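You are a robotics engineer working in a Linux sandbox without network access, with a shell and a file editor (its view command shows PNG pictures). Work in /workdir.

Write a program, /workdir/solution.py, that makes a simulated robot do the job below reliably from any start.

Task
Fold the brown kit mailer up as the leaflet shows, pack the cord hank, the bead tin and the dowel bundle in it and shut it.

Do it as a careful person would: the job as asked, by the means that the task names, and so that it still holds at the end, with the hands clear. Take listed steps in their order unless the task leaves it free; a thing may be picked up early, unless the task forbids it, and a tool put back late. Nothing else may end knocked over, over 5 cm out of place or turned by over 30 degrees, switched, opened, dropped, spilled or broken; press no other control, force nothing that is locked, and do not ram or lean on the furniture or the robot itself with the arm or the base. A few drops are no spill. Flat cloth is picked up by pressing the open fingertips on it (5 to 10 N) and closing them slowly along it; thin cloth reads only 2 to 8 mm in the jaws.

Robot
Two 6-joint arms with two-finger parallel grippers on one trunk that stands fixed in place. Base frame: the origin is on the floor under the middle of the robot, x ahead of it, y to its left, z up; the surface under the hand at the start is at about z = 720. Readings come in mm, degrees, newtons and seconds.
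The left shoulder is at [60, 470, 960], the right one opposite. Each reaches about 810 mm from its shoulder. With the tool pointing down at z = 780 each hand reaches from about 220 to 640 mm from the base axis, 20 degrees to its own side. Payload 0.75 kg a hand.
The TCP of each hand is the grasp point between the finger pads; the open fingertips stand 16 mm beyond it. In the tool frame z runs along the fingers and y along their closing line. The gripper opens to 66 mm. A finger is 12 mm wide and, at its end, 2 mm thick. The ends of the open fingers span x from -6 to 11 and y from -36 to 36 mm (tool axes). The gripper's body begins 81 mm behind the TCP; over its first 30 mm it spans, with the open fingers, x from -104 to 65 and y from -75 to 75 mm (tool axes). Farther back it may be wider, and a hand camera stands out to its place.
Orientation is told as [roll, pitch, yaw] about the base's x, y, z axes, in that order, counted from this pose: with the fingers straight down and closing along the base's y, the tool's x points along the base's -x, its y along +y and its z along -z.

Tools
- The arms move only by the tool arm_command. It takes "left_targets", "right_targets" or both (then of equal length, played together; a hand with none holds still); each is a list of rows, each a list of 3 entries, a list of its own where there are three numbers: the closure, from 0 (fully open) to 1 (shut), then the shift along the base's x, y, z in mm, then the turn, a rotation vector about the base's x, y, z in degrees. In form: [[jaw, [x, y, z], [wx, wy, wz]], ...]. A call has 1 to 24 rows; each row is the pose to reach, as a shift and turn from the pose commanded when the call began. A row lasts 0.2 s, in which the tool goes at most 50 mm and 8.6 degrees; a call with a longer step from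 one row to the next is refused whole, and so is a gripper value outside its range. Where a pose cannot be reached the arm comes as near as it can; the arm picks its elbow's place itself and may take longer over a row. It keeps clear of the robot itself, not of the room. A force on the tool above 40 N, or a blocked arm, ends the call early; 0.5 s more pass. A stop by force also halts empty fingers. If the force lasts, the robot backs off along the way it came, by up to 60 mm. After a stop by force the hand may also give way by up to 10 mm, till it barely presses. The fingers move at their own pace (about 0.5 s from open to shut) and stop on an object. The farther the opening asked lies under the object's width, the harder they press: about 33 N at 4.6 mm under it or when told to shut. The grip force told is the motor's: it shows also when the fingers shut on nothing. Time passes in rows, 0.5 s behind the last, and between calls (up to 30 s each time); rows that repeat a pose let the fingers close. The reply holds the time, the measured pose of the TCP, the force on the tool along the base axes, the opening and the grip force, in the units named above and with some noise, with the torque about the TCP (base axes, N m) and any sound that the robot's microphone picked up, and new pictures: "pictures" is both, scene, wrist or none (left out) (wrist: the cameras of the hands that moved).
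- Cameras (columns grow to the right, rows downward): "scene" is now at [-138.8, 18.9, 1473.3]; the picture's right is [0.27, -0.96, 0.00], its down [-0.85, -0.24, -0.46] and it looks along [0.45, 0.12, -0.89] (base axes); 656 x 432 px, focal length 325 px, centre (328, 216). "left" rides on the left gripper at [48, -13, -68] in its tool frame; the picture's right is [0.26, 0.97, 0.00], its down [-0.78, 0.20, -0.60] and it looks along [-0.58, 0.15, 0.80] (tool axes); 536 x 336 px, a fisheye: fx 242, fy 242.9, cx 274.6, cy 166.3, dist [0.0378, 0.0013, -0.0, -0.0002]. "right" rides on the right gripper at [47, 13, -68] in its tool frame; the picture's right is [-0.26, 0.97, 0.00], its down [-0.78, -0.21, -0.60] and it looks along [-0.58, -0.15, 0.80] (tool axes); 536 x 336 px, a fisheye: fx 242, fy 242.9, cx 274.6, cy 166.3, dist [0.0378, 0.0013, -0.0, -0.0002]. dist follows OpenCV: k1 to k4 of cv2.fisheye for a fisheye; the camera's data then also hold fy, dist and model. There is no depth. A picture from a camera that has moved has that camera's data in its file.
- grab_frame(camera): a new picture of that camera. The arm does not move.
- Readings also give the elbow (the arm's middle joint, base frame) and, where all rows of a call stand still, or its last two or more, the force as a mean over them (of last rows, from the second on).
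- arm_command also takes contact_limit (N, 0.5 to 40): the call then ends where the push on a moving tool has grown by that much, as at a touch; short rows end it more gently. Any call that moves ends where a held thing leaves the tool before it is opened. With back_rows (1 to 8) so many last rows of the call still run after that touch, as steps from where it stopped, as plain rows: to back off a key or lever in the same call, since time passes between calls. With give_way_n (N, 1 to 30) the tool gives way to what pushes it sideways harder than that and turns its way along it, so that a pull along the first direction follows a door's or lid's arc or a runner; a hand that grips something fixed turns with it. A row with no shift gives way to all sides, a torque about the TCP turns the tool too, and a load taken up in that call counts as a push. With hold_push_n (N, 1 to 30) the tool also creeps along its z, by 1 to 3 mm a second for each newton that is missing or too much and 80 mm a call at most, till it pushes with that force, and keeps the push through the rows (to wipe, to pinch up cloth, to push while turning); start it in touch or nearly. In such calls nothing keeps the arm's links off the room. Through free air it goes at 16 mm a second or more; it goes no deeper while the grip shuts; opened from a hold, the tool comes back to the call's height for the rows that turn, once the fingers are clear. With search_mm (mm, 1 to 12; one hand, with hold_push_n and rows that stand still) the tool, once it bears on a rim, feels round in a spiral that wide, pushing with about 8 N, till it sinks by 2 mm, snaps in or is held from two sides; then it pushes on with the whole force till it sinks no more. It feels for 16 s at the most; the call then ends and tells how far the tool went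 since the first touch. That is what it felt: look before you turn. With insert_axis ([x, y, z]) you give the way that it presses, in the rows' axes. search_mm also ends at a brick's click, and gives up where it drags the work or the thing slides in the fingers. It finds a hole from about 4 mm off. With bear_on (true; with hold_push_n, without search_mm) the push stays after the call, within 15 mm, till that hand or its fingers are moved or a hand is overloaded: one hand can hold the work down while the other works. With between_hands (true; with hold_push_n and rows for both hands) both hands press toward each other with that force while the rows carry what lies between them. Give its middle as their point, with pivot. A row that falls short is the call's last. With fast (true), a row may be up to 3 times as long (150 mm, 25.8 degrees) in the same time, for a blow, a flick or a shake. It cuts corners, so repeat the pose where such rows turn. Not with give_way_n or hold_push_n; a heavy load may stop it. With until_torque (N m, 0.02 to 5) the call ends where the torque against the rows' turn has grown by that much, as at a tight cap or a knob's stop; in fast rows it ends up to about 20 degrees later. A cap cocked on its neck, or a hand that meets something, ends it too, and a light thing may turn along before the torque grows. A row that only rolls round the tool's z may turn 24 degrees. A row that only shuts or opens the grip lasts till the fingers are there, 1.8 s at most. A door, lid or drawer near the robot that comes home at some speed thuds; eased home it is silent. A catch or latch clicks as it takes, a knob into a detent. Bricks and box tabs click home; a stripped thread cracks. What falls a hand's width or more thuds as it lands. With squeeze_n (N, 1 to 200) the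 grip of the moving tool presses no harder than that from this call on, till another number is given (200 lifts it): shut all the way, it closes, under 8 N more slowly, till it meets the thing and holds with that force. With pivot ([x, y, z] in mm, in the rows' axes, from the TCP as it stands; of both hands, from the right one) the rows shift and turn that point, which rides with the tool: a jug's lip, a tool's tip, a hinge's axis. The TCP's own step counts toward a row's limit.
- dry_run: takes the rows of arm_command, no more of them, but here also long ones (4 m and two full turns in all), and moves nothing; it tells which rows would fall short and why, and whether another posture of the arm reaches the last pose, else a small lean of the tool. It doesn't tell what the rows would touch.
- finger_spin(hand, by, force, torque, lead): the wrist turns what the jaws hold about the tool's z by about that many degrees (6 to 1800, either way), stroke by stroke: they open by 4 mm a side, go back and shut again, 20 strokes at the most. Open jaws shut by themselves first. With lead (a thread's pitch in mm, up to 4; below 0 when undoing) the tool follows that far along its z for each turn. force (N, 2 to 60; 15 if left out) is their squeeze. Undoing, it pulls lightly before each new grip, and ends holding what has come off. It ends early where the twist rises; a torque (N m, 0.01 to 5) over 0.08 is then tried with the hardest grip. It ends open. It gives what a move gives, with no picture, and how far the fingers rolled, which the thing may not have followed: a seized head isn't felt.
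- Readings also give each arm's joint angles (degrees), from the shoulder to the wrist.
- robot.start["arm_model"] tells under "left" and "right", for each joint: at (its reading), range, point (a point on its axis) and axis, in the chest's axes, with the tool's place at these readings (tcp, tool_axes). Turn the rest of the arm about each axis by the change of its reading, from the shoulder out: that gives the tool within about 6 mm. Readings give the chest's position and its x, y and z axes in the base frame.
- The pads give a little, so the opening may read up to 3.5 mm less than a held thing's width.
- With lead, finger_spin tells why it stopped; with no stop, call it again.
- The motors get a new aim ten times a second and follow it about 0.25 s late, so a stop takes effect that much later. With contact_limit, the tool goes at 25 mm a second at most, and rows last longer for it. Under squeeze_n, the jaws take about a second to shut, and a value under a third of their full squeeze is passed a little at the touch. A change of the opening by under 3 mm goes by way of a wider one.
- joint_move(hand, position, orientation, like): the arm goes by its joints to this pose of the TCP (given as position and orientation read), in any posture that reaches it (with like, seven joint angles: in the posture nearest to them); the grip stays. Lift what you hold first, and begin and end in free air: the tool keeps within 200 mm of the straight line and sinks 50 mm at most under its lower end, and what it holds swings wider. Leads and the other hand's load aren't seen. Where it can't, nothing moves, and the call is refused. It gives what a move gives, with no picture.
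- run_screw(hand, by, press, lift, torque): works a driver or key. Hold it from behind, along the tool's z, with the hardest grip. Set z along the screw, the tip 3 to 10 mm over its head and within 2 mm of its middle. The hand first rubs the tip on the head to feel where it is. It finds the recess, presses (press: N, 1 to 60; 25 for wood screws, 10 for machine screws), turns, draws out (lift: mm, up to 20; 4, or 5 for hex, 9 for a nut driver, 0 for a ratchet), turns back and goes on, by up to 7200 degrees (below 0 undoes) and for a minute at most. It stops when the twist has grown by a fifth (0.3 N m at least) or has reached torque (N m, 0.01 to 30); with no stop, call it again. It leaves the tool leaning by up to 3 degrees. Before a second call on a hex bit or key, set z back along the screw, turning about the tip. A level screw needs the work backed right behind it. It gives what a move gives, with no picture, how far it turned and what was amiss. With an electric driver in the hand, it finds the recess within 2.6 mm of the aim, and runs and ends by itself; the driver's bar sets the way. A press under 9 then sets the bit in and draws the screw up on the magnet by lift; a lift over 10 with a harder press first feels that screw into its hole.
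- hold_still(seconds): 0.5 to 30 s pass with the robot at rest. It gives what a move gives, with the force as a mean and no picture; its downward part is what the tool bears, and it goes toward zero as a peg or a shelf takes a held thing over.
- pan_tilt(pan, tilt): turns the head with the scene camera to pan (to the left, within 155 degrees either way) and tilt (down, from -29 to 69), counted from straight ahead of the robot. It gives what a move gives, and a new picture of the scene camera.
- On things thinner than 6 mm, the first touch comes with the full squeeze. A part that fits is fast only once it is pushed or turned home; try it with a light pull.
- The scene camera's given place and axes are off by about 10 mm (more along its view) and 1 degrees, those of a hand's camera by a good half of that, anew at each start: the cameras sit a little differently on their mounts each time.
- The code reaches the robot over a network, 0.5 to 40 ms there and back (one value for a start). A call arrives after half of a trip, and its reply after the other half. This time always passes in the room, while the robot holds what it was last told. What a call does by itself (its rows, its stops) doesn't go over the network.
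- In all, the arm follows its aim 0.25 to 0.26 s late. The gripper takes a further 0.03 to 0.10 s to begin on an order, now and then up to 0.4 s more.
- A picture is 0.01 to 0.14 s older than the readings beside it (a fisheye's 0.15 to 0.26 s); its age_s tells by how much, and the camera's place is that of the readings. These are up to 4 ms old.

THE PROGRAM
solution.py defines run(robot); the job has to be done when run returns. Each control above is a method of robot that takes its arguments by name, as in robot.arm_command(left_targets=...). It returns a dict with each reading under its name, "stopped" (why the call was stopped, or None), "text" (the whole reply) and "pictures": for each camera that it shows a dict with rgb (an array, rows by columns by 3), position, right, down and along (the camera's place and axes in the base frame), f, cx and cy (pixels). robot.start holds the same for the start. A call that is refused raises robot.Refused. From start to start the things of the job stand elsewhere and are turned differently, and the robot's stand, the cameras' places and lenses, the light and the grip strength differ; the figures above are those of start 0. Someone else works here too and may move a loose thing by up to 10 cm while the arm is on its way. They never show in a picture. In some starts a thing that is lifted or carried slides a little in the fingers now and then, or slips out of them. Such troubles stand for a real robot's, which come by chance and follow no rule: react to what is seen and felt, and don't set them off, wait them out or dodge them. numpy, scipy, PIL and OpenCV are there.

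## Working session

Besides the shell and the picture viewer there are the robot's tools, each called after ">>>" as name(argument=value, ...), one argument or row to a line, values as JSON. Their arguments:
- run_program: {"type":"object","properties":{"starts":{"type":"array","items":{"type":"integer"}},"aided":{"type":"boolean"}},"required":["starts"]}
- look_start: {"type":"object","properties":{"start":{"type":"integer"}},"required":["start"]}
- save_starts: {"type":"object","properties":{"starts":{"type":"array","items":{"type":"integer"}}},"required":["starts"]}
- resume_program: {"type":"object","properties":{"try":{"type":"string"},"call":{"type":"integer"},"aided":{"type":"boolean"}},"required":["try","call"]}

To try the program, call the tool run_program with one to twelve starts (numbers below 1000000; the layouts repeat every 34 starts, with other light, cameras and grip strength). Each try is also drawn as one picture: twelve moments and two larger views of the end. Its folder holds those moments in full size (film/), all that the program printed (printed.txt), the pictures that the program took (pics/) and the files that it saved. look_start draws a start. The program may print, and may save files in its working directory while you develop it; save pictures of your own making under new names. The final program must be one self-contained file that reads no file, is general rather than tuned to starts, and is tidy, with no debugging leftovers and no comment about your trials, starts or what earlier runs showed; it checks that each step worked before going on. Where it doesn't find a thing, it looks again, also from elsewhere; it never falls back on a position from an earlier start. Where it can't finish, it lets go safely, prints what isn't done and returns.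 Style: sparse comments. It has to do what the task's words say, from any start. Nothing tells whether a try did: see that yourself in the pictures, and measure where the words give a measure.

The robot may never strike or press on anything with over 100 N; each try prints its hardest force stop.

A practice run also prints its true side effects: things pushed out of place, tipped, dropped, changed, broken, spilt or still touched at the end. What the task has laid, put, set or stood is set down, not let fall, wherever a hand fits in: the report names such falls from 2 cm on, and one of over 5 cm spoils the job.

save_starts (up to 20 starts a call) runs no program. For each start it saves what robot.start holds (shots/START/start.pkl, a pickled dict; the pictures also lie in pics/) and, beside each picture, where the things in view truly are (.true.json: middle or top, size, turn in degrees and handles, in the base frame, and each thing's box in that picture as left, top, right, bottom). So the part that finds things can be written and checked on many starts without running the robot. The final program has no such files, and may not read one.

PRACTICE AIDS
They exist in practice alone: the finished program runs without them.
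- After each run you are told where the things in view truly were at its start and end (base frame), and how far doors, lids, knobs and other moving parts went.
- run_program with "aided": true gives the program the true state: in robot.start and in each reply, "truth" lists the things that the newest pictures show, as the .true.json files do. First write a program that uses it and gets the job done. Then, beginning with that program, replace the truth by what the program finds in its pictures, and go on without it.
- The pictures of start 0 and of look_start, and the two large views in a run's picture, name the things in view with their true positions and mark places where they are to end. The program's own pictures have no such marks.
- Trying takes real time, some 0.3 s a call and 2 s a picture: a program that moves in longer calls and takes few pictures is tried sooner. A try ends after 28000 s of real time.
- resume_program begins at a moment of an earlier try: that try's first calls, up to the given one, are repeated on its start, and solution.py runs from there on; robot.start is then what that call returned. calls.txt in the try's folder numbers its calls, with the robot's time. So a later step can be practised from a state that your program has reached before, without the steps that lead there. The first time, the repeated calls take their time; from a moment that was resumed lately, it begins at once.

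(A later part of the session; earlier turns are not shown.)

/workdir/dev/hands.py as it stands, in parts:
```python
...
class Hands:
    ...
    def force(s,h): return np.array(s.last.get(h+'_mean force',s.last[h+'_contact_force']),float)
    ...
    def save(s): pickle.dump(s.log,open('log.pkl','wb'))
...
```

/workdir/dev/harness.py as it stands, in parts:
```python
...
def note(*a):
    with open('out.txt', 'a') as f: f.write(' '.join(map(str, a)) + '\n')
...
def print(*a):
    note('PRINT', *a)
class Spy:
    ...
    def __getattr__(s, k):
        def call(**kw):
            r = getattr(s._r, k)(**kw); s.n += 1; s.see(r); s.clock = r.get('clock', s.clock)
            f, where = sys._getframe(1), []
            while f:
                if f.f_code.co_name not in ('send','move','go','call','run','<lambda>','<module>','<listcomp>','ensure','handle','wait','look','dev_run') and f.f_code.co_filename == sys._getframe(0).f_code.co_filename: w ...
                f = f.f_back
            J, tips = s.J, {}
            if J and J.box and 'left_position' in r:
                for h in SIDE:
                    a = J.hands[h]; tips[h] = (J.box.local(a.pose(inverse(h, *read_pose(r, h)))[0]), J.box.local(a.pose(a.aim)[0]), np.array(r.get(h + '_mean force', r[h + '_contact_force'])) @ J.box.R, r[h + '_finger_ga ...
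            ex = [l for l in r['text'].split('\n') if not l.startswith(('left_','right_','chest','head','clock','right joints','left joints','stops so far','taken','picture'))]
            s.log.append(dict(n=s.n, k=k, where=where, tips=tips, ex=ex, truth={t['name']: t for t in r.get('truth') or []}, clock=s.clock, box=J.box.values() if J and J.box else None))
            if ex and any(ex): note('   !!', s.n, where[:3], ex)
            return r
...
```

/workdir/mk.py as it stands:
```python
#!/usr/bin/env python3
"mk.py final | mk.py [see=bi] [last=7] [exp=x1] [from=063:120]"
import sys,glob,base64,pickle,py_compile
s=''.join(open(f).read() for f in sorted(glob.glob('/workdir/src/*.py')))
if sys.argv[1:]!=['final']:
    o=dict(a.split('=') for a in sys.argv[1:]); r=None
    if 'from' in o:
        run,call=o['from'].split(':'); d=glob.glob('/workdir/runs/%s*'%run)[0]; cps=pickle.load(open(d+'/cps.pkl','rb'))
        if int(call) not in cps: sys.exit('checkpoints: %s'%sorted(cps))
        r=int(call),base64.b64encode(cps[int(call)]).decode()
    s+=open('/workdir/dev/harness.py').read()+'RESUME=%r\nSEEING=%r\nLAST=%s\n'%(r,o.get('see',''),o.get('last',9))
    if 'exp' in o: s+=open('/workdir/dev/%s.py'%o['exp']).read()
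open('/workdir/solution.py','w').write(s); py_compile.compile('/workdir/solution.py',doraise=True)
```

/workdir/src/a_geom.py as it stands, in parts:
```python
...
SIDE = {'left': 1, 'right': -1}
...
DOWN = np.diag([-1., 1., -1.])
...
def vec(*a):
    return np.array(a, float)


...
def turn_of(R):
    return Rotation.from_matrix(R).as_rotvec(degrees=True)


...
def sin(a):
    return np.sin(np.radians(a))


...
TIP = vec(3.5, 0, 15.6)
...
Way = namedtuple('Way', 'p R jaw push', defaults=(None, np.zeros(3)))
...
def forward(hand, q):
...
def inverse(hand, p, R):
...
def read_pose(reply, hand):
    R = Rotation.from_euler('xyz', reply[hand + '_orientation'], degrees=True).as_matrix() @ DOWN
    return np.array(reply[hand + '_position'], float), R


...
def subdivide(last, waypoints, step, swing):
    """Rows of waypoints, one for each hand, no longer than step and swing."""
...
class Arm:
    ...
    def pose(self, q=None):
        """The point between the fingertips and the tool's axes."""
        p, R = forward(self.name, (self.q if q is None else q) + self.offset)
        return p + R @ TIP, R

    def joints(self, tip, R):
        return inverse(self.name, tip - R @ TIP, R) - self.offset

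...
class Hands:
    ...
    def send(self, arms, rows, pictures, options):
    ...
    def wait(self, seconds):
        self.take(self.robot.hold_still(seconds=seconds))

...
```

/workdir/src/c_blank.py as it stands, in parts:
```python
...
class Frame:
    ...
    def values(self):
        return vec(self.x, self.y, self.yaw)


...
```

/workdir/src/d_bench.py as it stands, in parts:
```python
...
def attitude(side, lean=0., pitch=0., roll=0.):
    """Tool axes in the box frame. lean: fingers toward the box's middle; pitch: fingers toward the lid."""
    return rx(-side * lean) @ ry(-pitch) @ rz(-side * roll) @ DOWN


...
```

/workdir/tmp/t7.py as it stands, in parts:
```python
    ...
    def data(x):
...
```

```bash
cd /workdir; python3 - <<'E'
import re
s=open('dev/harness.py').read()
s=s.replace("box=J.box.values() if J and J.box else None))","box=J.box.values() if J and J.box else None,\n                              joints={h: dict(q=inverse(h, *read_pose(r, h)), aim=a.aim.copy(), lead=a.lead.copy(), push=a.push.copy(), cmd=getattr(a, 'told', None), moved=h + '_targets' in kw, rows=len(kw.get(h + '_targets', ()))) for h, a in J.hands.arms.items()} if J and 'left_position' in r else None))")
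open('dev/harness.py','w').write(s)
E
cat > dev/x30.py <<'E'
def main(J):
    rng = np.random.default_rng(1); J.box = Frame(380, 0, 0); H = J.hands; data = []
    def raw(goals, step=30):
        arms = [H[h] for h in goals]
        rows = subdivide([Way(*a.sent, a.jaw) for a in arms], [[Way(w.p - w.R @ TIP, w.R, 30) for w in goals.values()]], step, 7)
        H.send(arms, rows, 'none', {})
        rec('move')
    def rec(kind):
        data.append({h: dict(kind=kind, cmd=inverse(h, *H[h].sent), q=H[h].q.copy(), f=H[h].force.copy()) for h in SIDE})
    raw({h: Way(vec(350, 250 * SIDE[h], 900), DOWN) for h in SIDE})
    for at, lean, pitch, roll in (((100, 130, 80), 6, 0, 0), ((-80, 130, 70), 6, 0, 0), ((0, 230, 70), 6, 0, 0), ((0, 130, 70), 55, 0, 0), ((30, 330, 70), 0, 0, 0), ((-50, 110, 90), 25, 0, 0), ((150, 250, 80), 0, 20, 0)):
        at = vec(*at)
        raw({h: J.pose(h, at, lean, pitch, roll) for h in SIDE})
        H.wait(.5); rec('wait')
        for d in ((0, 0, -20), (0, 0, -3), (0, 0, 5), (0, 0, 5), (0, 0, 5), (0, 0, 10), (0, -20, 0), (0, 30, 0), (25, 0, 0), (-40, 0, -10)):
            at = at + d
            raw({h: J.pose(h, at, lean + rng.uniform(-2, 2) * (abs(d[2]) != 5), pitch + rng.uniform(-2, 2) * (abs(d[2]) != 5), roll + rng.uniform(-2, 2) * (abs(d[2]) != 5)) for h in SIDE}, 10)
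        H.wait(.5); rec('wait')
    pickle.dump(data, open('joints.pkl', 'wb'))
    # the deck
    out = []
    h = 'left'; a = H[h]
    raw({'right': Way(vec(350, -400, 950), DOWN)})
    for y in (0, 100, 200, 300, 400):
        for z in (725, 800):
            for lean, pitch, roll in ((0, 0, 0), (0, 0, 180), (40, 10, -180), (40, 10, -90), (40, 10, 90), (30, 25, 0), (45, 0, -30)):
                R = attitude(1, lean, pitch, roll)
                lo, hi, txt = 120, 400, ''
                for _ in range(6):
                    x = (lo + hi) / 2; p = vec(x, y, z) - R @ TIP
                    r = J.robot.dry_run(left_targets=[[.5, (p - a.sent[0]).tolist(), turn_of(R @ a.sent[1].T).tolist()]])
                    out.append((x, y, z, lean, pitch, roll, r['text']))
                    if 'body' in r['text'] or 'short' in r['text']: lo = x
                    else: hi = x
                if len(out) < 13: note(out[-1], out[-2])
    pickle.dump(out, open('deck.pkl', 'wb'))
E
./mk.py exp=x30; grep -rn "dry_run" old dev | head -5
```

```text
dev/x3.py:5:    try: note(tag,J.robot._r.dry_run(**{h+'_targets':rows})['text'])
dev/x30.py:31:                    r = J.robot.dry_run(left_targets=[[.5, (p - a.sent[0]).tolist(), turn_of(R @ a.sent[1].T).tolist()]])
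```

>>> run_program(
  starts=[3,15,30],
)

```text
start 3: the program ran to its end; ended at 113 s after 513 calls; force stops 0; side effects: none; picture: runs/065_start3/film.png
truly, at the start (base frame, mm): brown kit mailer middle [308.0, 97.0, 721.0], turned -78.0 degrees; cord hank middle [514.0, 314.0, 730.0], turned -18.0 degrees; brown kit mailer inside top [312.0, 98.0, 723.0], turned -78.0 degrees; bead tin middle [319.0, 347.0, 730.0], turned 48.0 degrees; dowel bundle middle [378.0, -204.0, 728.0], turned -136.0 degrees; brown kit mailer right front ear middle [252.0, -31.0, 721.0], turned to -0.0 degrees (shut 90.0, open 0.0); brown kit mailer right outer wall middle [333.0, -23.0, 721.0], turned to -0.0 degrees (shut 90.0, open 0.0); brown kit mailer right wall top middle [340.0, -55.0, 721.0], turned to 0.0 degrees (shut 90.0, open 0.0); brown kit mailer right inner wall middle [347.0, -86.0, 721.0], turned to 0.0 degrees (shut 90.0, open 0.0); brown kit mailer front wall middle [227.0, 80.0, 721.0], turned to 0.0 degrees (shut 90.0, open 0.0); brown kit mailer right back ear middle [412.0, 2.0, 721.0], turned to 0.0 degrees (shut 90.0, open 0.0); brown kit mailer left lid wing middle [449.0, 232.0, 721.0], turned to 0.0 degrees (shut 90.0, open 0.0); green cord peg middle [492.0, 468.0, 730.0], turned -90.0 degrees; yellow cord peg middle [327.0, 417.0, 730.0], turned -90.0 degrees; brown kit mailer back wall middle [390.0, 114.0, 721.0], turned to -0.0 degrees (shut 90.0, open 0.0); brown kit mailer left back ear middle [365.0, 225.0, 721.0], turned to 0.0 degrees (shut 90.0, open 0.0)
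truly, at the end (base frame, mm): brown kit mailer middle [308.0, 97.0, 721.0], turned -78.0 degrees; cord hank middle [514.0, 314.0, 730.0], turned -18.0 degrees; brown kit mailer inside top [312.0, 98.0, 723.0], turned -78.0 degrees; bead tin middle [319.0, 347.0, 730.0], turned 48.0 degrees; dowel bundle middle [378.0, -204.0, 728.0], turned -136.0 degrees; brown kit mailer left lid wing middle [449.0, 232.0, 721.0], turned to 0.0 degrees (shut 90.0, open 0.0); brown kit mailer tuck flap middle [545.0, 146.0, 721.0], turned to -0.0 degrees (shut 90.0, open 0.0); brown kit mailer lid middle [469.0, 130.0, 721.0], turned to -0.0 degrees (shut 90.0, open 0.0); brown kit mailer left back ear middle [365.0, 225.0, 721.0], turned to 0.0 degrees (shut 90.0, open 0.0); brown kit mailer back wall middle [390.0, 114.0, 721.0], turned to -0.0 degrees (shut 90.0, open 0.0); green cord peg middle [492.0, 468.0, 730.0], turned -90.0 degrees; brown kit mailer right lid wing middle [491.0, 30.0, 721.0], turned to 0.0 degrees (shut 90.0, open 0.0); brown kit mailer left outer wall middle [283.0, 217.0, 721.0], turned to -0.0 degrees (shut 90.0, open 0.0); brown kit mailer left wall top middle [277.0, 248.0, 721.0], turned to 0.0 degrees (shut 90.0, open 0.0); brown kit mailer left inner wall middle [270.0, 280.0, 721.0], turned to 0.0 degrees (shut 90.0, open 0.0); yellow cord peg middle [327.0, 417.0, 730.0], turned -90.0 degrees
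truly, parts that move: brown kit mailer right front ear turns from 90 (shut) to 0 (open) degrees: -0 at the start, -0 to -0 on the way, -0 at the end; brown kit mailer right outer wall turns from 90 (shut) to 0 (open) degrees: -0 at the start, -0 to -0 on the way, -0 at the end; brown kit mailer right wall top turns from 90 (shut) to 0 (open) degrees: 0 at the start, 0 to 0 on the way, 0 at the end; brown kit mailer right inner wall turns from 90 (shut) to 0 (open) degrees: 0 at the start, 0 to 0 on the way, 0 at the end; brown kit mailer front wall turns from 90 (shut) to 0 (open) degrees: 0 at the start, 0 to 0 on the way, 0 at the end; brown kit mailer right back ear turns from 90 (shut) to 0 (open) degrees: 0 at the start, 0 to 0 on the way, 0 at the end; brown kit mailer left lid wing turns from 90 (shut) to 0 (open) degrees: 0 at the start, 0 to 0 on the way, 0 at the end; brown kit mailer back wall turns from 90 (shut) to 0 (open) degrees: -0 at the start, -0 to -0 on the way, -0 at the end

start 15: the program ran to its end; ended at 105 s after 513 calls; force stops 0; side effects: none; picture: runs/065_start15/film.png
truly, at the start (base frame, mm): brown kit mailer middle [263.0, -130.0, 721.0], turned -108.0 degrees; cord hank middle [404.0, 172.0, 730.0], turned -134.0 degrees; brown kit mailer inside top [267.0, -131.0, 723.0], turned -108.0 degrees; bead tin middle [480.0, 22.0, 730.0], turned 38.0 degrees; dowel bundle middle [415.0, -389.0, 728.0], turned 65.0 degrees; brown kit mailer right lid wing middle [390.0, -278.0, 721.0], turned to 0.0 degrees (shut 90.0, open 0.0); brown kit mailer left wall top middle [310.0, 18.0, 721.0], turned to 0.0 degrees (shut 90.0, open 0.0); brown kit mailer left inner wall middle [320.0, 48.0, 721.0],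 turned to 0.0 degrees (shut 90.0, open 0.0); brown kit mailer left outer wall middle [300.0, -13.0, 721.0], turned to -0.0 degrees (shut 90.0, open 0.0); brown kit mailer tuck flap middle [494.0, -203.0, 721.0], turned to -0.0 degrees (shut 90.0, open 0.0); brown kit mailer left front ear middle [220.0, 3.0, 721.0], turned to -0.0 degrees (shut 90.0, open 0.0); brown kit mailer lid middle [420.0, -179.0, 721.0], turned to -0.0 degrees (shut 90.0, open 0.0); brown kit mailer left back ear middle [375.0, -46.0, 721.0], turned to 0.0 degrees (shut 90.0, open 0.0); brown kit mailer right back ear middle [307.0, -263.0, 721.0], turned to 0.0 degrees (shut 90.0, open 0.0); brown kit mailer front wall middle [184.0, -105.0, 721.0], turned to 0.0 degrees (shut 90.0, open 0.0); brown kit mailer back wall middle [343.0, -155.0, 721.0], turned to -0.0 degrees (shut 90.0, open 0.0)
truly, at the end (base frame, mm): brown kit mailer middle [263.0, -130.0, 721.0], turned -108.0 degrees; cord hank middle [404.0, 172.0, 730.0], turned -134.0 degrees; brown kit mailer inside top [267.0, -131.0, 723.0], turned -108.0 degrees; bead tin middle [480.0, 22.0, 730.0], turned 38.0 degrees; dowel bundle middle [415.0, -389.0, 728.0], turned 65.0 degrees; green cord peg middle [492.0, 318.0, 730.0], turned -90.0 degrees; green swag cord middle [422.0, 360.0, 725.0]; green cord peg middle [492.0, 402.0, 730.0], turned -90.0 degrees; yellow cord peg middle [327.0, 267.0, 730.0], turned -90.0 degrees; yellow cord peg middle [327.0, 403.0, 730.0], turned -90.0 degrees; brown kit mailer right lid wing middle [390.0, -278.0, 721.0], turned to 0.0 degrees (shut 90.0, open 0.0); brown kit mailer right back ear middle [307.0, -263.0, 721.0], turned to 0.0 degrees (shut 90.0, open 0.0); yellow swag cord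 middle [239.0, 335.0, 724.0]; brown kit mailer left inner wall middle [320.0, 48.0, 721.0], turned to 0.0 degrees (shut 90.0, open 0.0); brown kit mailer right inner wall middle [207.0, -308.0, 721.0], turned to 0.0 degrees (shut 90.0, open 0.0); brown kit mailer right wall top middle [217.0, -278.0, 721.0], turned to 0.0 degrees (shut 90.0, open 0.0)
truly, parts that move: brown kit mailer right lid wing turns from 90 (shut) to 0 (open) degrees: 0 at the start, 0 to 0 on the way, 0 at the end; brown kit mailer left wall top turns from 90 (shut) to 0 (open) degrees: 0 at the start, 0 to 0 on the way, 0 at the end; brown kit mailer left inner wall turns from 90 (shut) to 0 (open) degrees: 0 at the start, 0 to 0 on the way, 0 at the end; brown kit mailer left outer wall turns from 90 (shut) to 0 (open) degrees: -0 at the start, -0 to -0 on the way, -0 at the end; brown kit mailer tuck flap turns from 90 (shut) to 0 (open) degrees: -0 at the start, -0 to -0 on the way, -0 at the end; brown kit mailer left front ear turns from 90 (shut) to 0 (open) degrees: -0 at the start, -0 to -0 on the way, -0 at the end; brown kit mailer lid turns from 90 (shut) to 0 (open) degrees: -0 at the start, -0 to -0 on the way, -0 at the end; brown kit mailer left back ear turns from 90 (shut) to 0 (open) degrees: 0 at the start, 0 to 0 on the way, 0 at the end

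start 30: the program ran to its end; ended at 118 s after 513 calls; force stops 0; side effects: none; picture: runs/065_start30/film.png
truly, at the start (base frame, mm): brown kit mailer middle [300.0, 156.0, 721.0], turned -123.0 degrees; cord hank middle [501.0, 425.0, 730.0], turned 30.0 degrees; brown kit mailer inside top [303.0, 154.0, 723.0], turned -123.0 degrees; bead tin middle [509.0, 316.0, 730.0], turned -41.0 degrees; dowel bundle middle [479.0, -193.0, 728.0], turned 166.0 degrees; yellow cord peg middle [327.0, 467.0, 730.0], turned -90.0 degrees; green cord peg middle [492.0, 518.0, 730.0], turned -90.0 degrees; green swag cord middle [422.0, 560.0, 725.0]; brown kit mailer left inner wall middle [402.0, 313.0, 721.0], turned to 0.0 degrees (shut 90.0, open 0.0); brown kit mailer left wall top middle [384.0, 286.0, 721.0], turned to 0.0 degrees (shut 90.0, open 0.0); yellow cord peg middle [327.0, 603.0, 730.0], turned -90.0 degrees; brown kit mailer left front ear middle [294.0, 296.0, 721.0], turned to -0.0 degrees (shut 90.0, open 0.0); yellow swag cord middle [239.0, 535.0, 724.0]; brown kit mailer left outer wall middle [367.0, 259.0, 721.0], turned to -0.0 degrees (shut 90.0, open 0.0); green cord peg middle [492.0, 602.0, 730.0], turned -90.0 degrees; brown kit mailer right back ear middle [307.0, 17.0, 721.0], turned to 0.0 degrees (shut 90.0, open 0.0)
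truly, at the end (base frame, mm): brown kit mailer middle [300.0, 156.0, 721.0], turned -123.0 degrees; cord hank middle [501.0, 425.0, 730.0], turned 30.0 degrees; brown kit mailer inside top [303.0, 154.0, 723.0], turned -123.0 degrees; bead tin middle [509.0, 316.0, 730.0], turned -41.0 degrees; dowel bundle middle [479.0, -193.0, 728.0], turned 166.0 degrees; brown kit mailer left back ear middle [430.0, 207.0, 721.0], turned to 0.0 degrees (shut 90.0, open 0.0); brown kit mailer left lid wing middle [495.0, 153.0, 721.0], turned to 0.0 degrees (shut 90.0, open 0.0); brown kit mailer left inner wall middle [402.0, 313.0, 721.0], turned to 0.0 degrees (shut 90.0, open 0.0); brown kit mailer left wall top middle [384.0, 286.0, 721.0], turned to 0.0 degrees (shut 90.0, open 0.0); brown kit mailer left outer wall middle [367.0, 259.0, 721.0], turned to -0.0 degrees (shut 90.0, open 0.0); brown kit mailer back wall middle [370.0, 111.0, 721.0], turned to -0.0 degrees (shut 90.0, open 0.0); brown kit mailer lid middle [438.0, 67.0, 721.0], turned to -0.0 degrees (shut 90.0, open 0.0); brown kit mailer left front ear middle [294.0, 296.0, 721.0], turned to -0.0 degrees (shut 90.0, open 0.0); brown kit mailer tuck flap middle [503.0, 25.0, 721.0], turned to -0.0 degrees (shut 90.0, open 0.0); green cord peg middle [492.0, 518.0, 730.0], turned -90.0 degrees; mailer leaflet middle [709.0, 70.0, 838.0], turned -90.0 degrees
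truly, parts that move: brown kit mailer left inner wall turns from 90 (shut) to 0 (open) degrees: 0 at the start, 0 to 0 on the way, 0 at the end; brown kit mailer left wall top turns from 90 (shut) to 0 (open) degrees: 0 at the start, 0 to 0 on the way, 0 at the end; brown kit mailer left front ear turns from 90 (shut) to 0 (open) degrees: -0 at the start, -0 to -0 on the way, -0 at the end; brown kit mailer left outer wall turns from 90 (shut) to 0 (open) degrees: -0 at the start, -0 to -0 on the way, -0 at the end; brown kit mailer right back ear turns from 90 (shut) to 0 (open) degrees: 0 at the start, 0 to 0 on the way, 0 at the end; brown kit mailer left back ear turns from 90 (shut) to 0 (open) degrees: 0 at the start, 0 to 0 on the way, 0 at the end; brown kit mailer front wall turns from 90 (shut) to 0 (open) degrees: 0 at the start, 0 to 0 on the way, 0 at the end; brown kit mailer back wall turns from 90 (shut) to 0 (open) degrees: -0 at the start, -0 to -0 on the way, -0 at the end
```

```bash
cd /workdir; cut -c1-600 runs/065_start3/out.txt | grep -v '!!' | head -8; cat > tmp/ja.py <<'E'
import pickle,numpy as np,sys
np.set_printoptions(precision=2,suppress=True,linewidth=200)
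d=pickle.load(open('runs/065_start%s/joints.pkl'%sys.argv[1],'rb')); h=sys.argv[2]
for a,b in list(zip(d,d[1:]))[:int(sys.argv[3])]:
    a,b=a[h],b[h]
    print(b['kind'],' '.join('%6.2f:%5.2f'%(x,y) for x,y in zip(b['cmd']-a['cmd'],b['q']-b['cmd'])), b['q'].round(0)[1:3])
E
python3 tmp/ja.py 15 right 40
```

```text
(238.125, 0, 725, 0, 0, 0, 'every row is in reach') (233.75, 0, 725, 0, 0, 0, "left hand would fall short: row 1 (row 1: the arm would meet the robot's body; short by 7.0 mm and 0.0 degrees; no clear posture reaches the last pose from here; it does with the tool turned by [-11.0, 11.0, 0.0] degrees about the base axes)")
(220.625, 0, 725, 0, 0, 180, 'every row is in reach') (216.25, 0, 725, 0, 0, 180, "left hand would fall short: row 1 (row 1: the arm would meet the robot's body; short by 6.0 mm and 2.0 degrees; no clear posture reaches the last pose from here; it does with the tool turned by [-11.0, 11.0, 0.0] degrees about the base axes)")
move   0.00: 0.15  37.08: 0.14 -40.60: 1.33   5.36:-0.35   0.01:-0.25  -2.25: 0.17 [45. 70.]
wait   0.00: 0.11   0.00: 0.38   0.00: 0.85   0.00:-0.27   0.00:-0.07   0.00: 0.11 [45. 69.]
move  -0.77: 0.16   1.57: 0.24   1.34: 0.26   2.40:-0.34  -3.18: 0.09  -1.89: 0.10 [46. 70.]
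move   1.63:-0.04   0.73: 0.39  -1.12: 0.91  -4.76: 0.35   0.88:-0.24   3.51:-0.12 [47. 70.]
move  -0.86: 0.05  -0.67: 1.11   0.38: 0.38   2.47:-0.13   0.07:-0.15  -1.86:-0.02 [47. 69.]
move   0.00: 0.03  -0.47: 1.49  -0.14: 0.67  -0.03:-0.06   0.61:-0.60   0.07:-0.11 [47. 70.]
move   0.00: 0.01  -0.46: 1.98  -0.16: 0.77  -0.03: 0.01   0.62:-0.61   0.07:-0.17 [47. 70.]
move  -0.24: 0.13  -1.61: 2.12   1.11: 0.31   0.74:-0.14  -0.47:-0.20  -2.20: 0.06 [46. 70.]
move   2.62:-0.04   3.86: 0.59  -7.62: 0.63  -2.97:-0.05   5.15:-0.09   4.39: 0.04 [48. 63.]
move  -3.25:-0.02  -4.37: 2.64   8.50:-0.76   2.29:-0.07  -4.52: 0.76  -4.09: 0.05 [46. 70.]
move  -2.19: 0.17   4.75: 0.68  -8.98: 0.38   1.70:-0.37   4.92: 0.20  -2.68: 0.45 [49. 62.]
move   3.07:-0.27  -7.46: 2.18  16.43:-0.10  -1.08: 0.28 -11.70: 0.51   3.97:-0.46 [43. 78.]
wait   0.00:-0.27   0.00: 2.15   0.00:-0.05   0.00: 0.28   0.00: 0.49   0.00:-0.46 [43. 78.]
move  15.65: 0.01 -15.80: 1.70  29.84:-0.13  -0.71:-0.09 -13.15: 0.29  14.81: 0.08 [ 26. 108.]
wait   0.00: 0.04   0.00: 1.65   0.00: 0.04   0.00: 0.03   0.00: 0.23   0.00: 0.02 [ 26. 108.]
move   0.29:-0.14   1.93: 0.17   1.87:-0.07  -0.30:-0.01  -5.35: 0.42   1.17: 0.08 [ 27. 110.]
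move  -1.49:-0.04   0.96: 0.02  -0.83: 0.78   4.57:-0.02   1.19:-0.24  -5.90:-0.05 [ 28. 110.]
move   1.21:-0.26  -0.53: 0.65  -0.64: 1.05  -3.97: 0.53   1.41:-0.56   4.32:-0.49 [ 28. 110.]
move   0.00:-0.13  -0.67: 1.34  -0.09: 0.87  -0.09: 0.08   0.76:-0.29   0.12: 0.07 [ 28. 109.]
move   0.00:-0.15  -0.66: 1.91  -0.11: 0.69  -0.09: 0.17   0.76:-0.25   0.11:-0.12 [ 28. 109.]
move   0.23:-0.21  -0.23: 1.95  -2.32: 0.48  -1.08: 0.18   4.64:-0.05   1.50:-0.14 [ 27. 106.]
move   1.43:-0.20   0.66: 1.25  -0.97: 0.75   0.74:-0.11  -2.99: 0.17   0.86:-0.26 [ 27. 106.]
move  -2.27: 0.02  -2.65: 1.91   4.65:-0.04  -0.50: 0.27  -0.39:-0.14  -1.08:-0.31 [ 25. 110.]
move  -2.83: 0.04   3.04: 0.42  -5.56: 0.72   0.17: 0.08   4.25:-0.29  -5.05: 0.18 [ 27. 105.]
move   4.71:-0.17  -3.19: 1.86   8.54:-0.55  -0.39:-0.16  -7.73: 0.73   5.90:-0.06 [ 25. 112.]
wait   0.00:-0.18   0.00: 1.83   0.00:-0.49   0.00:-0.16   0.00: 0.71   0.00:-0.07 [ 25. 112.]
move -19.87: 0.17  -0.07: 0.99  -1.98: 0.91   2.84:-0.55   3.83:-0.59 -21.95: 0.69 [ 24. 112.]
wait   0.00: 0.17   0.00: 1.00   0.00: 0.83   0.00:-0.55   0.00:-0.53   0.00: 0.71 [ 24. 111.]
move   0.18:-0.01   2.91: 0.36  -0.00: 0.53  -0.17: 0.03  -2.46: 0.35   0.59:-0.02 [ 26. 111.]
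move  -0.07: 0.09   0.69: 0.30  -0.49: 0.56   0.16:-0.15   0.38:-0.03  -1.04: 0.56 [ 27. 111.]
move  -0.11: 0.10  -1.17: 1.44   0.89:-0.25   0.42: 0.04  -0.73: 0.35  -0.11:-0.11 [ 27. 111.]
move   0.00: 0.15  -0.69: 1.83  -0.09:-0.08  -0.12: 0.07   0.77:-0.08   0.16:-0.11 [ 27. 111.]
move   0.00: 0.13  -0.68: 1.83  -0.11: 0.05  -0.12: 0.15   0.78:-0.13   0.16:-0.11 [ 26. 111.]
move  -1.08: 0.19  -0.96: 1.63  -0.71: 0.70   2.60: 0.01   2.48:-0.51  -3.76:-0.00 [ 25. 111.]
move   2.74:-0.08   1.09: 0.55  -2.00: 0.54  -1.06: 0.30  -0.37: 0.13   2.62:-0.34 [ 25. 109.]
move  -2.65: 0.07  -1.84: 1.81   3.07: 0.18  -2.35: 0.33   0.04:-0.41  -0.90:-0.21 [ 24. 111.]
move  -1.75: 0.14   2.44: 0.40  -4.39: 0.79  -0.50: 0.03   1.11:-0.36   1.01: 0.06 [ 25. 108.]
move   3.38:-0.37  -3.89: 1.69   9.79:-0.09   0.16: 0.19  -7.55: 0.34   3.21:-0.82 [ 23. 116.]
wait   0.00:-0.38   0.00: 1.65   0.00:-0.03   0.00: 0.19   0.00: 0.31   0.00:-0.84 [ 23. 117.]
move  -7.75: 0.13  12.70: 0.25   0.56: 0.73  87.15:-0.32   9.57:-0.27 -84.37: 0.48 [ 34. 118.]
```

```bash
cd /workdir; cat > tmp/jb.py <<'E'
import pickle,numpy as np,sys
exec(open('src/a_geom.py').read())
np.set_printoptions(precision=2,suppress=True,linewidth=200)
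for st in (3,15,30):
  D=pickle.load(open('runs/065_start%s/joints.pkl'%st,'rb'))
  for h in SIDE:
    d=[x[h] for x in D if x[h]['kind']=='move']
    cmd=np.array([x['cmd'] for x in d]); q=np.array([x['q'] for x in d]); e=q-cmd
    dq=np.diff(q,axis=0); dc=np.diff(cmd,axis=0); e=e[1:]
    out=[]
    for j in range(6):
        ok=np.abs(dc[:,j])>(2.2 if j==1 else 1.2); s=np.sign(dc[ok,j])
        A=np.c_[np.ones(ok.sum()),-s]; x=np.linalg.lstsq(A,e[ok,j],rcond=None)[0]
        out.append('%5.2f %4.2f (%.2f)'%(*x,(A@x-e[ok,j]).std()))
    print(st,h[0],' | '.join(out))
E
python3 tmp/jb.py; sed -n 1,12p runs/065_start15/calls.txt | cut -c1-200
```

```text
3 l -0.01 0.09 (0.11) |  1.12 0.74 (0.28) |  0.21 0.36 (0.33) | -0.05 0.27 (0.26) |  0.01 0.27 (0.26) |  0.01 0.22 (0.28)
3 r -0.00 0.09 (0.13) |  0.77 0.75 (0.25) |  0.55 0.56 (0.22) |  0.15 0.24 (0.27) | -0.15 0.30 (0.19) | -0.11 0.23 (0.26)
15 l  0.00 0.13 (0.14) |  0.84 0.76 (0.24) |  0.38 0.39 (0.24) |  0.06 0.36 (0.27) |  0.07 0.22 (0.25) |  0.05 0.29 (0.30)
15 r -0.04 0.11 (0.12) |  1.10 0.72 (0.25) |  0.27 0.42 (0.22) |  0.05 0.25 (0.29) | -0.00 0.26 (0.27) | -0.02 0.25 (0.32)
30 l -0.09 0.10 (0.15) |  1.36 0.73 (0.27) |  0.13 0.51 (0.32) |  0.15 0.30 (0.30) |  0.12 0.22 (0.23) | -0.18 0.25 (0.42)
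30 r  0.02 0.15 (0.14) |  0.76 0.75 (0.26) |  0.50 0.47 (0.24) |  0.11 0.28 (0.23) | -0.09 0.26 (0.24) | -0.12 0.25 (0.36)
1 2.5 s arm_command
2 4.5 s arm_command
3 5.5 s hold_still
4 6.6 s arm_command
5 7.3 s arm_command
6 8.0 s arm_command
7 8.7 s arm_command
8 9.4 s arm_command
9 10.2 s arm_command
10 11.3 s arm_command
11 12.6 s arm_command
12 13.7 s arm_command
```

```bash
cd /workdir; cat > tmp/jc.py <<'E'
import pickle,numpy as np,sys
exec(open('src/a_geom.py').read())
np.set_printoptions(precision=2,suppress=True,linewidth=200)
from PIL import Image,ImageDraw
im=Image.new('RGB',(1500,900),'white'); dr=ImageDraw.Draw(im)
B=vec(.11,.74,.45,.27,.26,.25); k=0
for st in (3,15,30):
  D=pickle.load(open('runs/065_start%s/joints.pkl'%st,'rb'))
  for h in SIDE:
    d=[x[h] for x in D if x[h]['kind']=='move']
    cmd=np.array([x['cmd'] for x in d]); q=np.array([x['q'] for x in d])
    y=cmd[0].copy(); P=[]
    for c in cmd:
        y=np.clip(y,c-B,c+B); P.append(y.copy())
    P=np.array(P); r=(q-P)[2:]; m=r.mean(0)
    tips=np.array([(lambda a,b:a[0]+a[1]@TIP-b[0]-b[1]@TIP)(forward(h,a),forward(h,b+m)) for a,b in zip(q[2:],P[2:])])
    print(st,h,'mean',m,'sd',r.std(0),'tip sd',tips.std(0),'max',np.abs(tips).max(0))
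    if k<2: print(np.corrcoef(r.T))
    for j,c in zip(range(6),('gray','red','green','orange','blue','purple')):
        if j in (1,2,4): dr.line([(i*19,75+150*k-70*(v-m[j])) for i,v in enumerate(r[:,j])],fill=c)
    dr.line([(i*19,75+150*k-10*v) for i,v in enumerate(tips[:,2])],fill='black',width=2)
    dr.line([(0,75+150*k),(1500,75+150*k)],fill='gray')
    k+=1
for g in range(8): dr.line([((g*11-1)*19,0),((g*11-1)*19,900)],fill='gray')
im.save('tmp/j.png')
E
python3 tmp/jc.py
```

```text
3 left mean [ 0.01  1.12  0.21 -0.05  0.01  0.04] sd [0.1  0.25 0.28 0.27 0.24 0.28] tip sd [1.45 0.88 1.65] max [5.94 2.44 5.77]
[[ 1.    0.04  0.25 -0.13 -0.03  0.32]
 [ 0.04  1.   -0.54  0.    0.5   0.03]
 [ 0.25 -0.54  1.    0.22 -0.51 -0.17]
 [-0.13  0.    0.22  1.   -0.01 -0.74]
 [-0.03  0.5  -0.51 -0.01  1.    0.09]
 [ 0.32  0.03 -0.17 -0.74  0.09  1.  ]]
3 right mean [ 0.01  0.74  0.54  0.13 -0.13 -0.1 ] sd [0.11 0.24 0.21 0.25 0.19 0.27] tip sd [1.29 1.15 1.72] max [5.96 2.97 6.27]
[[ 1.   -0.05 -0.18 -0.27  0.05  0.42]
 [-0.05  1.   -0.39 -0.04  0.37 -0.07]
 [-0.18 -0.39  1.   -0.13 -0.35  0.08]
 [-0.27 -0.04 -0.13  1.   -0.13 -0.72]
 [ 0.05  0.37 -0.35 -0.13  1.    0.09]
 [ 0.42 -0.07  0.08 -0.72  0.09  1.  ]]
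15 left mean [0.   0.85 0.34 0.02 0.06 0.05] sd [0.13 0.2  0.22 0.26 0.22 0.29] tip sd [1.27 1.   1.59] max [5.22 3.48 4.65]
15 right mean [-0.    1.07  0.28  0.03 -0.03 -0.02] sd [0.11 0.21 0.21 0.26 0.24 0.31] tip sd [1.25 1.02 1.66] max [5.62 2.76 5.15]
30 left mean [-0.1   1.39  0.06  0.13  0.18 -0.19] sd [0.12 0.22 0.3  0.34 0.25 0.38] tip sd [1.63 1.1  1.66] max [6.51 3.36 5.5 ]
30 right mean [ 0.01  0.78  0.48  0.08 -0.1  -0.12] sd [0.13 0.26 0.26 0.23 0.23 0.33] tip sd [1.46 1.16 2.1 ] max [5.28 3.16 8.93]
```

View /workdir/tmp/j.png

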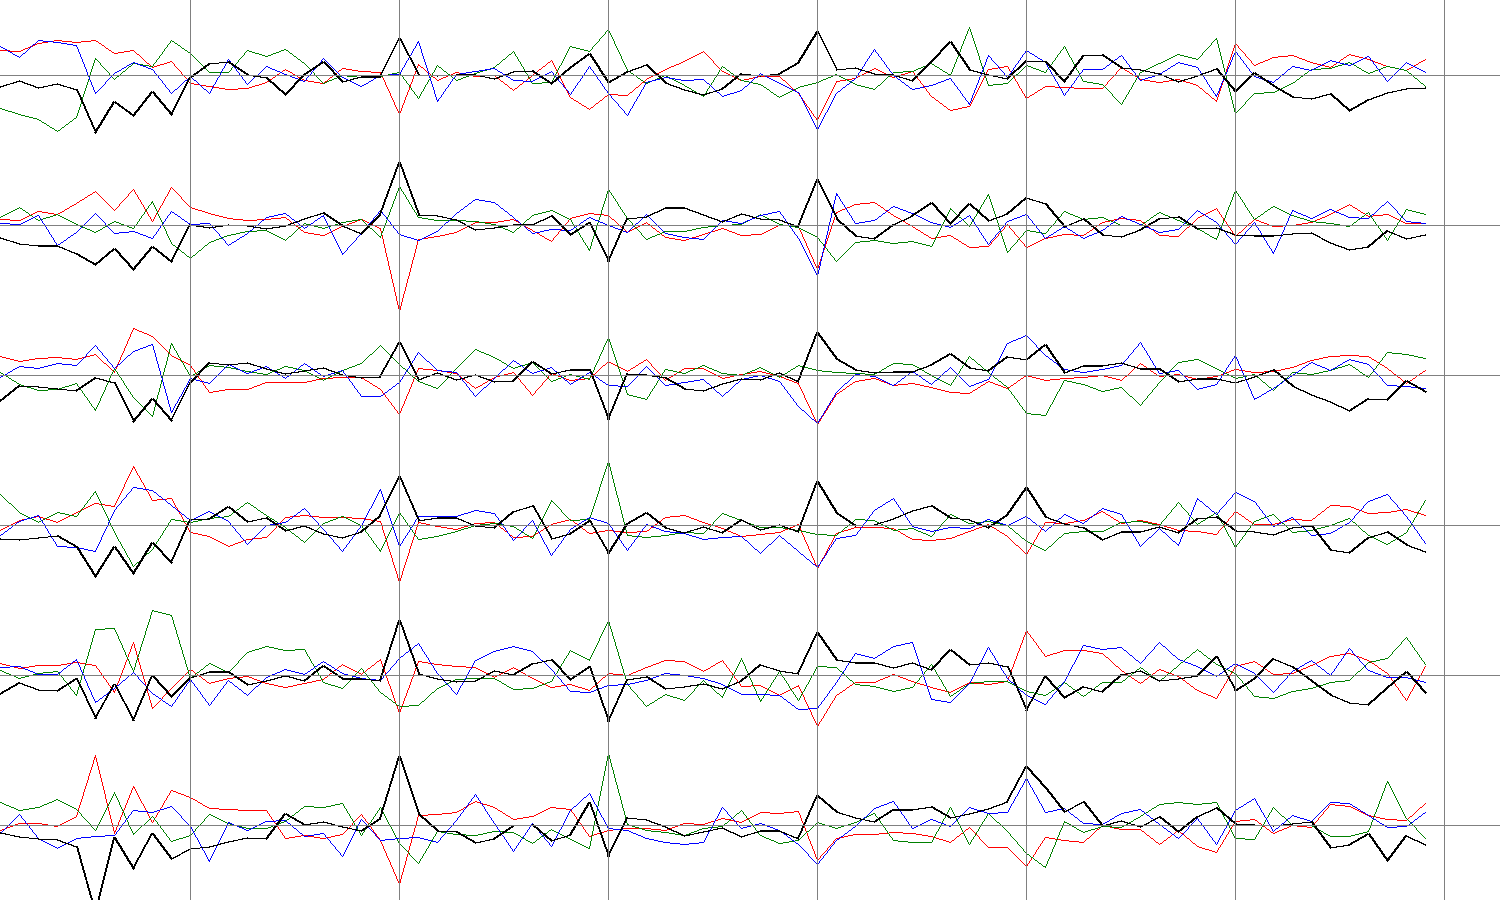

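```bash
cd /workdir; cat > tmp/jd.py <<'E'
import pickle,numpy as np,sys
exec(open('src/a_geom.py').read())
np.set_printoptions(precision=2,suppress=True,linewidth=200)
E=[]
for st in range(34):
    s=pickle.load(open('shots/%d/start.pkl'%st,'rb'))
    for h in SIDE:
        E.append(inverse(h,*read_pose(s,h))-np.delete(s[h+'_joint angles'],2))
print(np.mean(E,0),np.std(E,0))
# load dependent model
from scipy.optimize import least_squares
sets=[]
for st in (3,15,30):
  D=pickle.load(open('runs/065_start%s/joints.pkl'%st,'rb'))
  for h in SIDE:
    d=[x[h] for x in D if x[h]['kind']=='move']
    sets.append((h,np.array([x['cmd'] for x in d]),np.array([x['q'] for x in d])))
def tipof(h,q):
    p,R=forward(h,q); return p+R@TIP
J=[[np.array([tipof(h,c+s)-tipof(h,c) for s in np.eye(6)*.01]).T*100 for c in cmd] for h,cmd,q in sets]
def model(x,cmd):
    l2=sin(cmd[:,1]+11)*.6+sin(cmd[:,1]+cmd[:,2])*.4; l3=sin(cmd[:,1]+cmd[:,2])
    B=np.tile(x[:6],(len(cmd),1)); B[:,1]+=x[6]*(l2-.7); B[:,2]+=x[7]*(l3-.7)
    S=np.zeros_like(B); S[:,1]=x[8]*(l2-.7); S[:,2]=x[9]*(l3-.7)
    y=cmd[0].copy(); P=[]
    for c,b,s in zip(cmd,B,S):
        y=np.clip(y,c+s-b,c+s+b); P.append(y.copy())
    return np.array(P)
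keep=np.array([i>1 and i%11!=1 for i in range(78)])
def res(x,show=False):
    out=[]
    for (h,cmd,q),j in zip(sets,J):
        r=(q-model(x,cmd))[keep]; j=np.array(j)[keep]
        t=np.einsum('nij,nj->ni',j,r-r.mean(0))
        if show: print(h,r.mean(0),t.std(0),np.abs(t).max(0))
        out+= [t.ravel(),(r-r.mean(0)).ravel()*1.5]
    return np.concatenate(out)
x=least_squares(res,[.11,.74,.45,.27,.26,.25,0,0,0,0]).x; print(x); res(x,True)
E
python3 tmp/jd.py
python3 - <<'E'
import pickle,collections
for st in (3,30):
    o=pickle.load(open('/workdir/runs/065_start%d/deck.pkl'%st,'rb')); d=collections.defaultdict(list)
    for x,y,z,l,p,r,t in o: d[(l,p,r),y,z].append((x,t))
    for att in dict.fromkeys(k[0] for k in d):
        print(st,att,[ '/'.join('%3.0f%s'%(min([x for x,t in d[att,y,z] if 'every' in t] or [999]), (lambda f:'' if not f or 'body' in max(f)[1] else '*')([(x,t) for x,t in d[att,y,z] if 'every' not in t])) for z in (725,800)) for y in (0,100,200,300,400)])
E
```

```text
[ 0.02 -0.11  0.08 -0.04 -0.01  0.06] [0.03 0.05 0.09 0.04 0.07 0.04]
[0.12 0.8  0.37 0.16 0.15 0.19 0.78 0.13 1.55 0.23]
left [ 0.02  1.2   0.19 -0.07 -0.    0.06] [0.94 0.81 0.98] [2.62 2.02 4.6 ]
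right [ 0.01  0.82  0.53  0.14 -0.13 -0.12] [0.93 0.89 0.81] [2.49 2.   1.78]
left [-0.    0.92  0.33  0.01  0.04  0.05] [0.71 0.78 0.73] [1.87 1.63 2.18]
right [-0.01  1.15  0.27  0.05 -0.04 -0.05] [0.68 0.7  0.73] [1.6  1.9  1.65]
left [-0.1   1.46  0.05  0.12  0.17 -0.18] [1.04 0.86 1.06] [2.97 2.09 3.33]
right [ 0.01  0.86  0.48  0.08 -0.12 -0.12] [0.99 0.99 1.16] [2.78 2.01 3.82]
3 (0, 0, 0) ['238/190', '242/190', '242/190', '242/190', '242/194']
3 (0, 0, 180) ['221/194', '221/194', '221/194', '221/194', '278/238']
3 (40, 10, -180) ['999*/999*', '999*/999*', '999*/999*', '999*/999*', '999*/999*']
3 (40, 10, -90) ['273/234', '273/234', '269/234', '273/229', '273/264']
3 (40, 10, 90) ['286*/256*', '343*/264*', '339*/242*', '352*/229', '348*/260']
3 (30, 25, 0) ['278/229', '396*/396*', '304*/999*', '999*/286*', '308*/264']
3 (45, 0, -30) ['225/225', '225/225', '225/225', '225/225', '225/225']
30 (0, 0, 0) ['238/190', '238/190', '242/190', '242/190', '238/194']
30 (0, 0, 180) ['286/199', '286/199', '286/199', '282/199', '286/242']
30 (40, 10, -180) ['999*/999*', '999*/999*', '999*/999*', '999*/999*', '999*/999*']
30 (40, 10, -90) ['273/234', '273/234', '269/234', '269/229', '273/264']
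30 (40, 10, 90) ['286*/251*', '339*/264*', '334*/238*', '352*/234', '348*/260']
30 (30, 25, 0) ['278/229', '391*/391*', '999*/999*', '999*/282*', '304*/264']
30 (45, 0, -30) ['225/225', '225/225', '225/225', '225/225', '225/225']
```

```bash
cd /workdir; python3 dev/lg.py 064_start30 46 100 'rW|B|Lid' | cut -c1-170
```

```text
46 travel:674 L(160 40 25.8)e(-5 -0 -6)f(-12 6 3)g0 R(176 -120 46.3)e(0 -3 1)f(-11 -10 1)g56 box 316 30 722 -4/0
47 hold:681 L(166 41 9.2)e(1 1 -1)f(-9 6 4)g0 box 316 30 722 -4/0
48 hold:682 L(167 40 3.5)e(2 0 1)f(-10 6 19)g0 box 316 30 722 -4/0
49 pry:804 R(176 -115 11.5)e(-0 1 2)f(-10 -10 3)g56 box 316 30 722 -4/0
50 pry:804 R(177 -115 10.1)e(1 1 0)f(-12 -11 3)g56 box 316 30 722 -4/0
51 pry:804 R(176 -115 9.6)e(-0 1 -0)f(6 6 -2)g56 box 316 30 722 -4/0
52 pry:804 R(176 -117 8.2)e(-0 -1 -2)f(11 9 -5)g56 box 316 30 722 -4/0
53 pry:807 R(176 -118 7.0)e(-0 -2 0)f(-5 -4 3)g56 box 316 30 722 -4/0
54 pry:807 R(175 -119 1.8)e(-1 -3 -2)f(-9 -9 4)g56 box 316 30 722 -4/0
55 pry:807 R(175 -119 1.3)e(-1 -3 0)f(-14 -12 8)g56 box 316 30 722 -4/0
56 pry:811 R(179 -105 1.3)e(3 -11 -1)f(-18 -19 9)g58 box 316 30 722 -4/0
57 pry:812 R(178 -106 2.1)e(2 -0 0)f(16 5 -1)g57 box 316 30 722 -4/0
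58 pry:824 R(177 -104 11.6)e(1 -1 -6)f(3 -7 -7)g58 box 316 30 722 -4/0 rW=12
59 pry:824 R(155 -81 22.3)e(-21 18 -5)f(1 2 -6)g56 box 316 30 722 -4/0 rW=3
60 withdraw:695 L(168 72 60.6)e(1 2 -6)f(12 -6 -6)g0 box 317 30 722 -4/0 rW=3
61 withdraw:695 R(151 -80 86.3)e(1 -1 -8)f(4 6 -5)g66 box 317 30 722 -4/0 rW=3
62 travel:674 L(-73 143 181.3)e(2 0 4)f(9 -5 -2)g66 R(-75 -141 182.3)e(0 2 5)f(5 8 -2)g66 box 317 30 722 -4/0
63 look_down:703 box 317 30 722 -4/0
64 travel:674 L(164 41 26.7)e(-1 1 -5)f(-11 6 4)g0 R(173 -119 38.3)e(-3 -2 -7)f(-11 -10 2)g56 box 317 30 722 -4/0 rW=3
65 hold:681 L(164 40 9.9)e(-1 -0 -0)f(-9 6 5)g0 box 317 30 722 -4/0 rW=3
66 hold:682 L(167 38 3.6)e(2 -2 1)f(4 -1 16)g0 box 317 30 722 -4/0 rW=3
67 pry:804 R(176 -118 8.6)e(0 -2 -1)f(-10 -10 3)g56 box 317 30 722 -4/0 rW=3
68 pry:804 R(177 -116 9.7)e(1 -0 -0)f(-11 -11 2)g56 box 317 30 722 -4/0 rW=3
69 pry:804 R(176 -117 7.9)e(-0 -0 -2)f(11 10 -4)g56 box 317 30 722 -4/0 rW=3
70 pry:804 R(174 -118 5.9)e(-2 -2 -4)f(14 14 -6)g56 box 317 30 722 -4/0 rW=3
71 pry:807 R(174 -118 6.2)e(-2 -2 -1)f(-4 -5 0)g56 box 317 30 722 -4/0 rW=3
72 pry:807 R(176 -116 6.6)e(-0 0 3)f(-11 -12 4)g56 box 317 30 722 -4/0 rW=3
73 pry:807 R(177 -115 5.4)e(1 1 5)f(-8 -7 4)g56 box 317 30 722 -4/0 rW=3
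74 pry:807 R(176 -116 2.5)e(-0 1 5)f(-12 -10 4)g56 box 317 30 722 -4/0 rW=3
75 pry:807 R(177 -115 1.8)e(1 1 7)f(-15 -13 9)g56 box 317 30 722 -4/0 rW=3
76 pry:811 R(182 -105 1.6)e(6 -10 5)f(-17 -20 11)g58 box 318 29 722 -4/0 rW=3
77 pry:812 R(177 -105 2.0)e(1 -0 0)f(18 7 -7)g57 box 318 30 722 -4/0 rW=4
78 pry:824 R(177 -101 17.7)e(1 1 0)f(4 -7 -6)g58 box 317 30 722 -4/0 rW=22
79 pry:824 R(171 -89 33.7)e(-5 6 2)f(-2 -9 -0)g57 box 317 30 722 -4/0 rW=50
80 pry:831 R(181 -110 39.6)e(5 -1 -0)f(15 14 -5)g56 box 317 30 722 -4/0 rW=24
81 raise_back:860 L(164 51 28.9)e(-1 1 -4)f(11 -7 -8)g0 box 316 31 722 -4/0 rW=24
82 travel:674 L(62 1 50.8)e(72 -49 19)f(7 -6 -8)g0 R(153 -98 73.3)e(-23 31 7)f(13 10 -5)g60 box 316 31 722 -4/0 rW=24
83 travel:674 L(-9 50 32.1)e(1 0 0)f(6 -4 -8)g0 R(177 -125 67.7)e(1 4 1)f(11 7 -6)g60 box 316 31 722 -4/0 rW=24
84 hold:681 L(-12 49 12.5)e(-2 -1 3)f(-3 5 6)g0 box 316 31 722 -4/0 rW=24
85 hold:682 L(-12 48 4.2)e(-2 -2 1)f(-9 8 25)g0 box 316 30 721 -4/0 rW=24
86 raise_back:862 R(180 -116 35.7)e(4 4 9)f(-7 -5 5)g60 box 316 30 721 -4/0 rW=24
87 raise_back:862 R(181 -121 29.1)e(5 -1 3)f(2 1 2)g60 box 316 30 721 -4/0 rW=24
88 raise_back:862 R(179 -123 26.4)e(3 -2 0)f(4 2 0)g60 box 316 30 721 -4/0 rW=24
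89 raise_back:862 R(174 -125 22.3)e(-2 -4 -4)f(7 4 -2)g60 box 316 30 721 -4/0 rW=24
90 raise_back:863 R(174 -97 21.9)e(-2 -4 -3)f(-9 -5 5)g60 box 316 30 721 -4/0 rW=24
91 raise_back:864 R(27 -96 117.3)e(-0 -8 -5)f(7 7 -5)g60 box 317 30 721 -4/0 B=18
92 raise_back:865 L(-11 48 4.1)e(-1 -2 1)f(-5 7 25)g0 R(25 -97 116.9)e(-2 -9 -5)f(4 4 -6)g60 box 317 30 721 -4/0 B=18
93 raise_back:866 R(106 -84 100.6)e(-3 -7 -2)f(-7 -4 4)g60 box 317 30 721 -4/0 B=18 Lid=-1 rW=33
94 raise_back:868 L(-9 65 30.6)e(1 0 -0)f(4 -4 -9)g0 box 317 30 722 -4/0 B=18 Lid=-1 rW=33
95 travel:674 L(-4 153 33.6)e(1 -2 2)f(6 -4 -8)g0 box 317 30 722 -4/0 B=18 Lid=-1 rW=33
96 hold:681 L(-7 155 9.2)e(-2 -0 -1)f(-4 3 4)g0 box 317 30 722 -4/0 B=18 Lid=-1 rW=33
97 hold:682 L(-4 156 3.1)e(1 1 0)f(-2 2 22)g0 box 317 30 722 -4/0 B=18 Lid=-1 rW=33
98 raise_back:873 R(-53 -113 69.7)e(19 -7 35)f(0 2 4)g60 box 317 30 722 -4/0 right hand out of reach, approached as far as the arm can: row 17 (row 17: the arm would meet
99 withdraw:695 L(-4 183 70.0)e(0 -3 3)f(6 -4 -6)g0 box 317 30 722 -4/0
100 withdraw:695 R(-55 -148 130.7)e(1 1 1)f(3 7 -6)g66 box 317 30 722 -4/0
```

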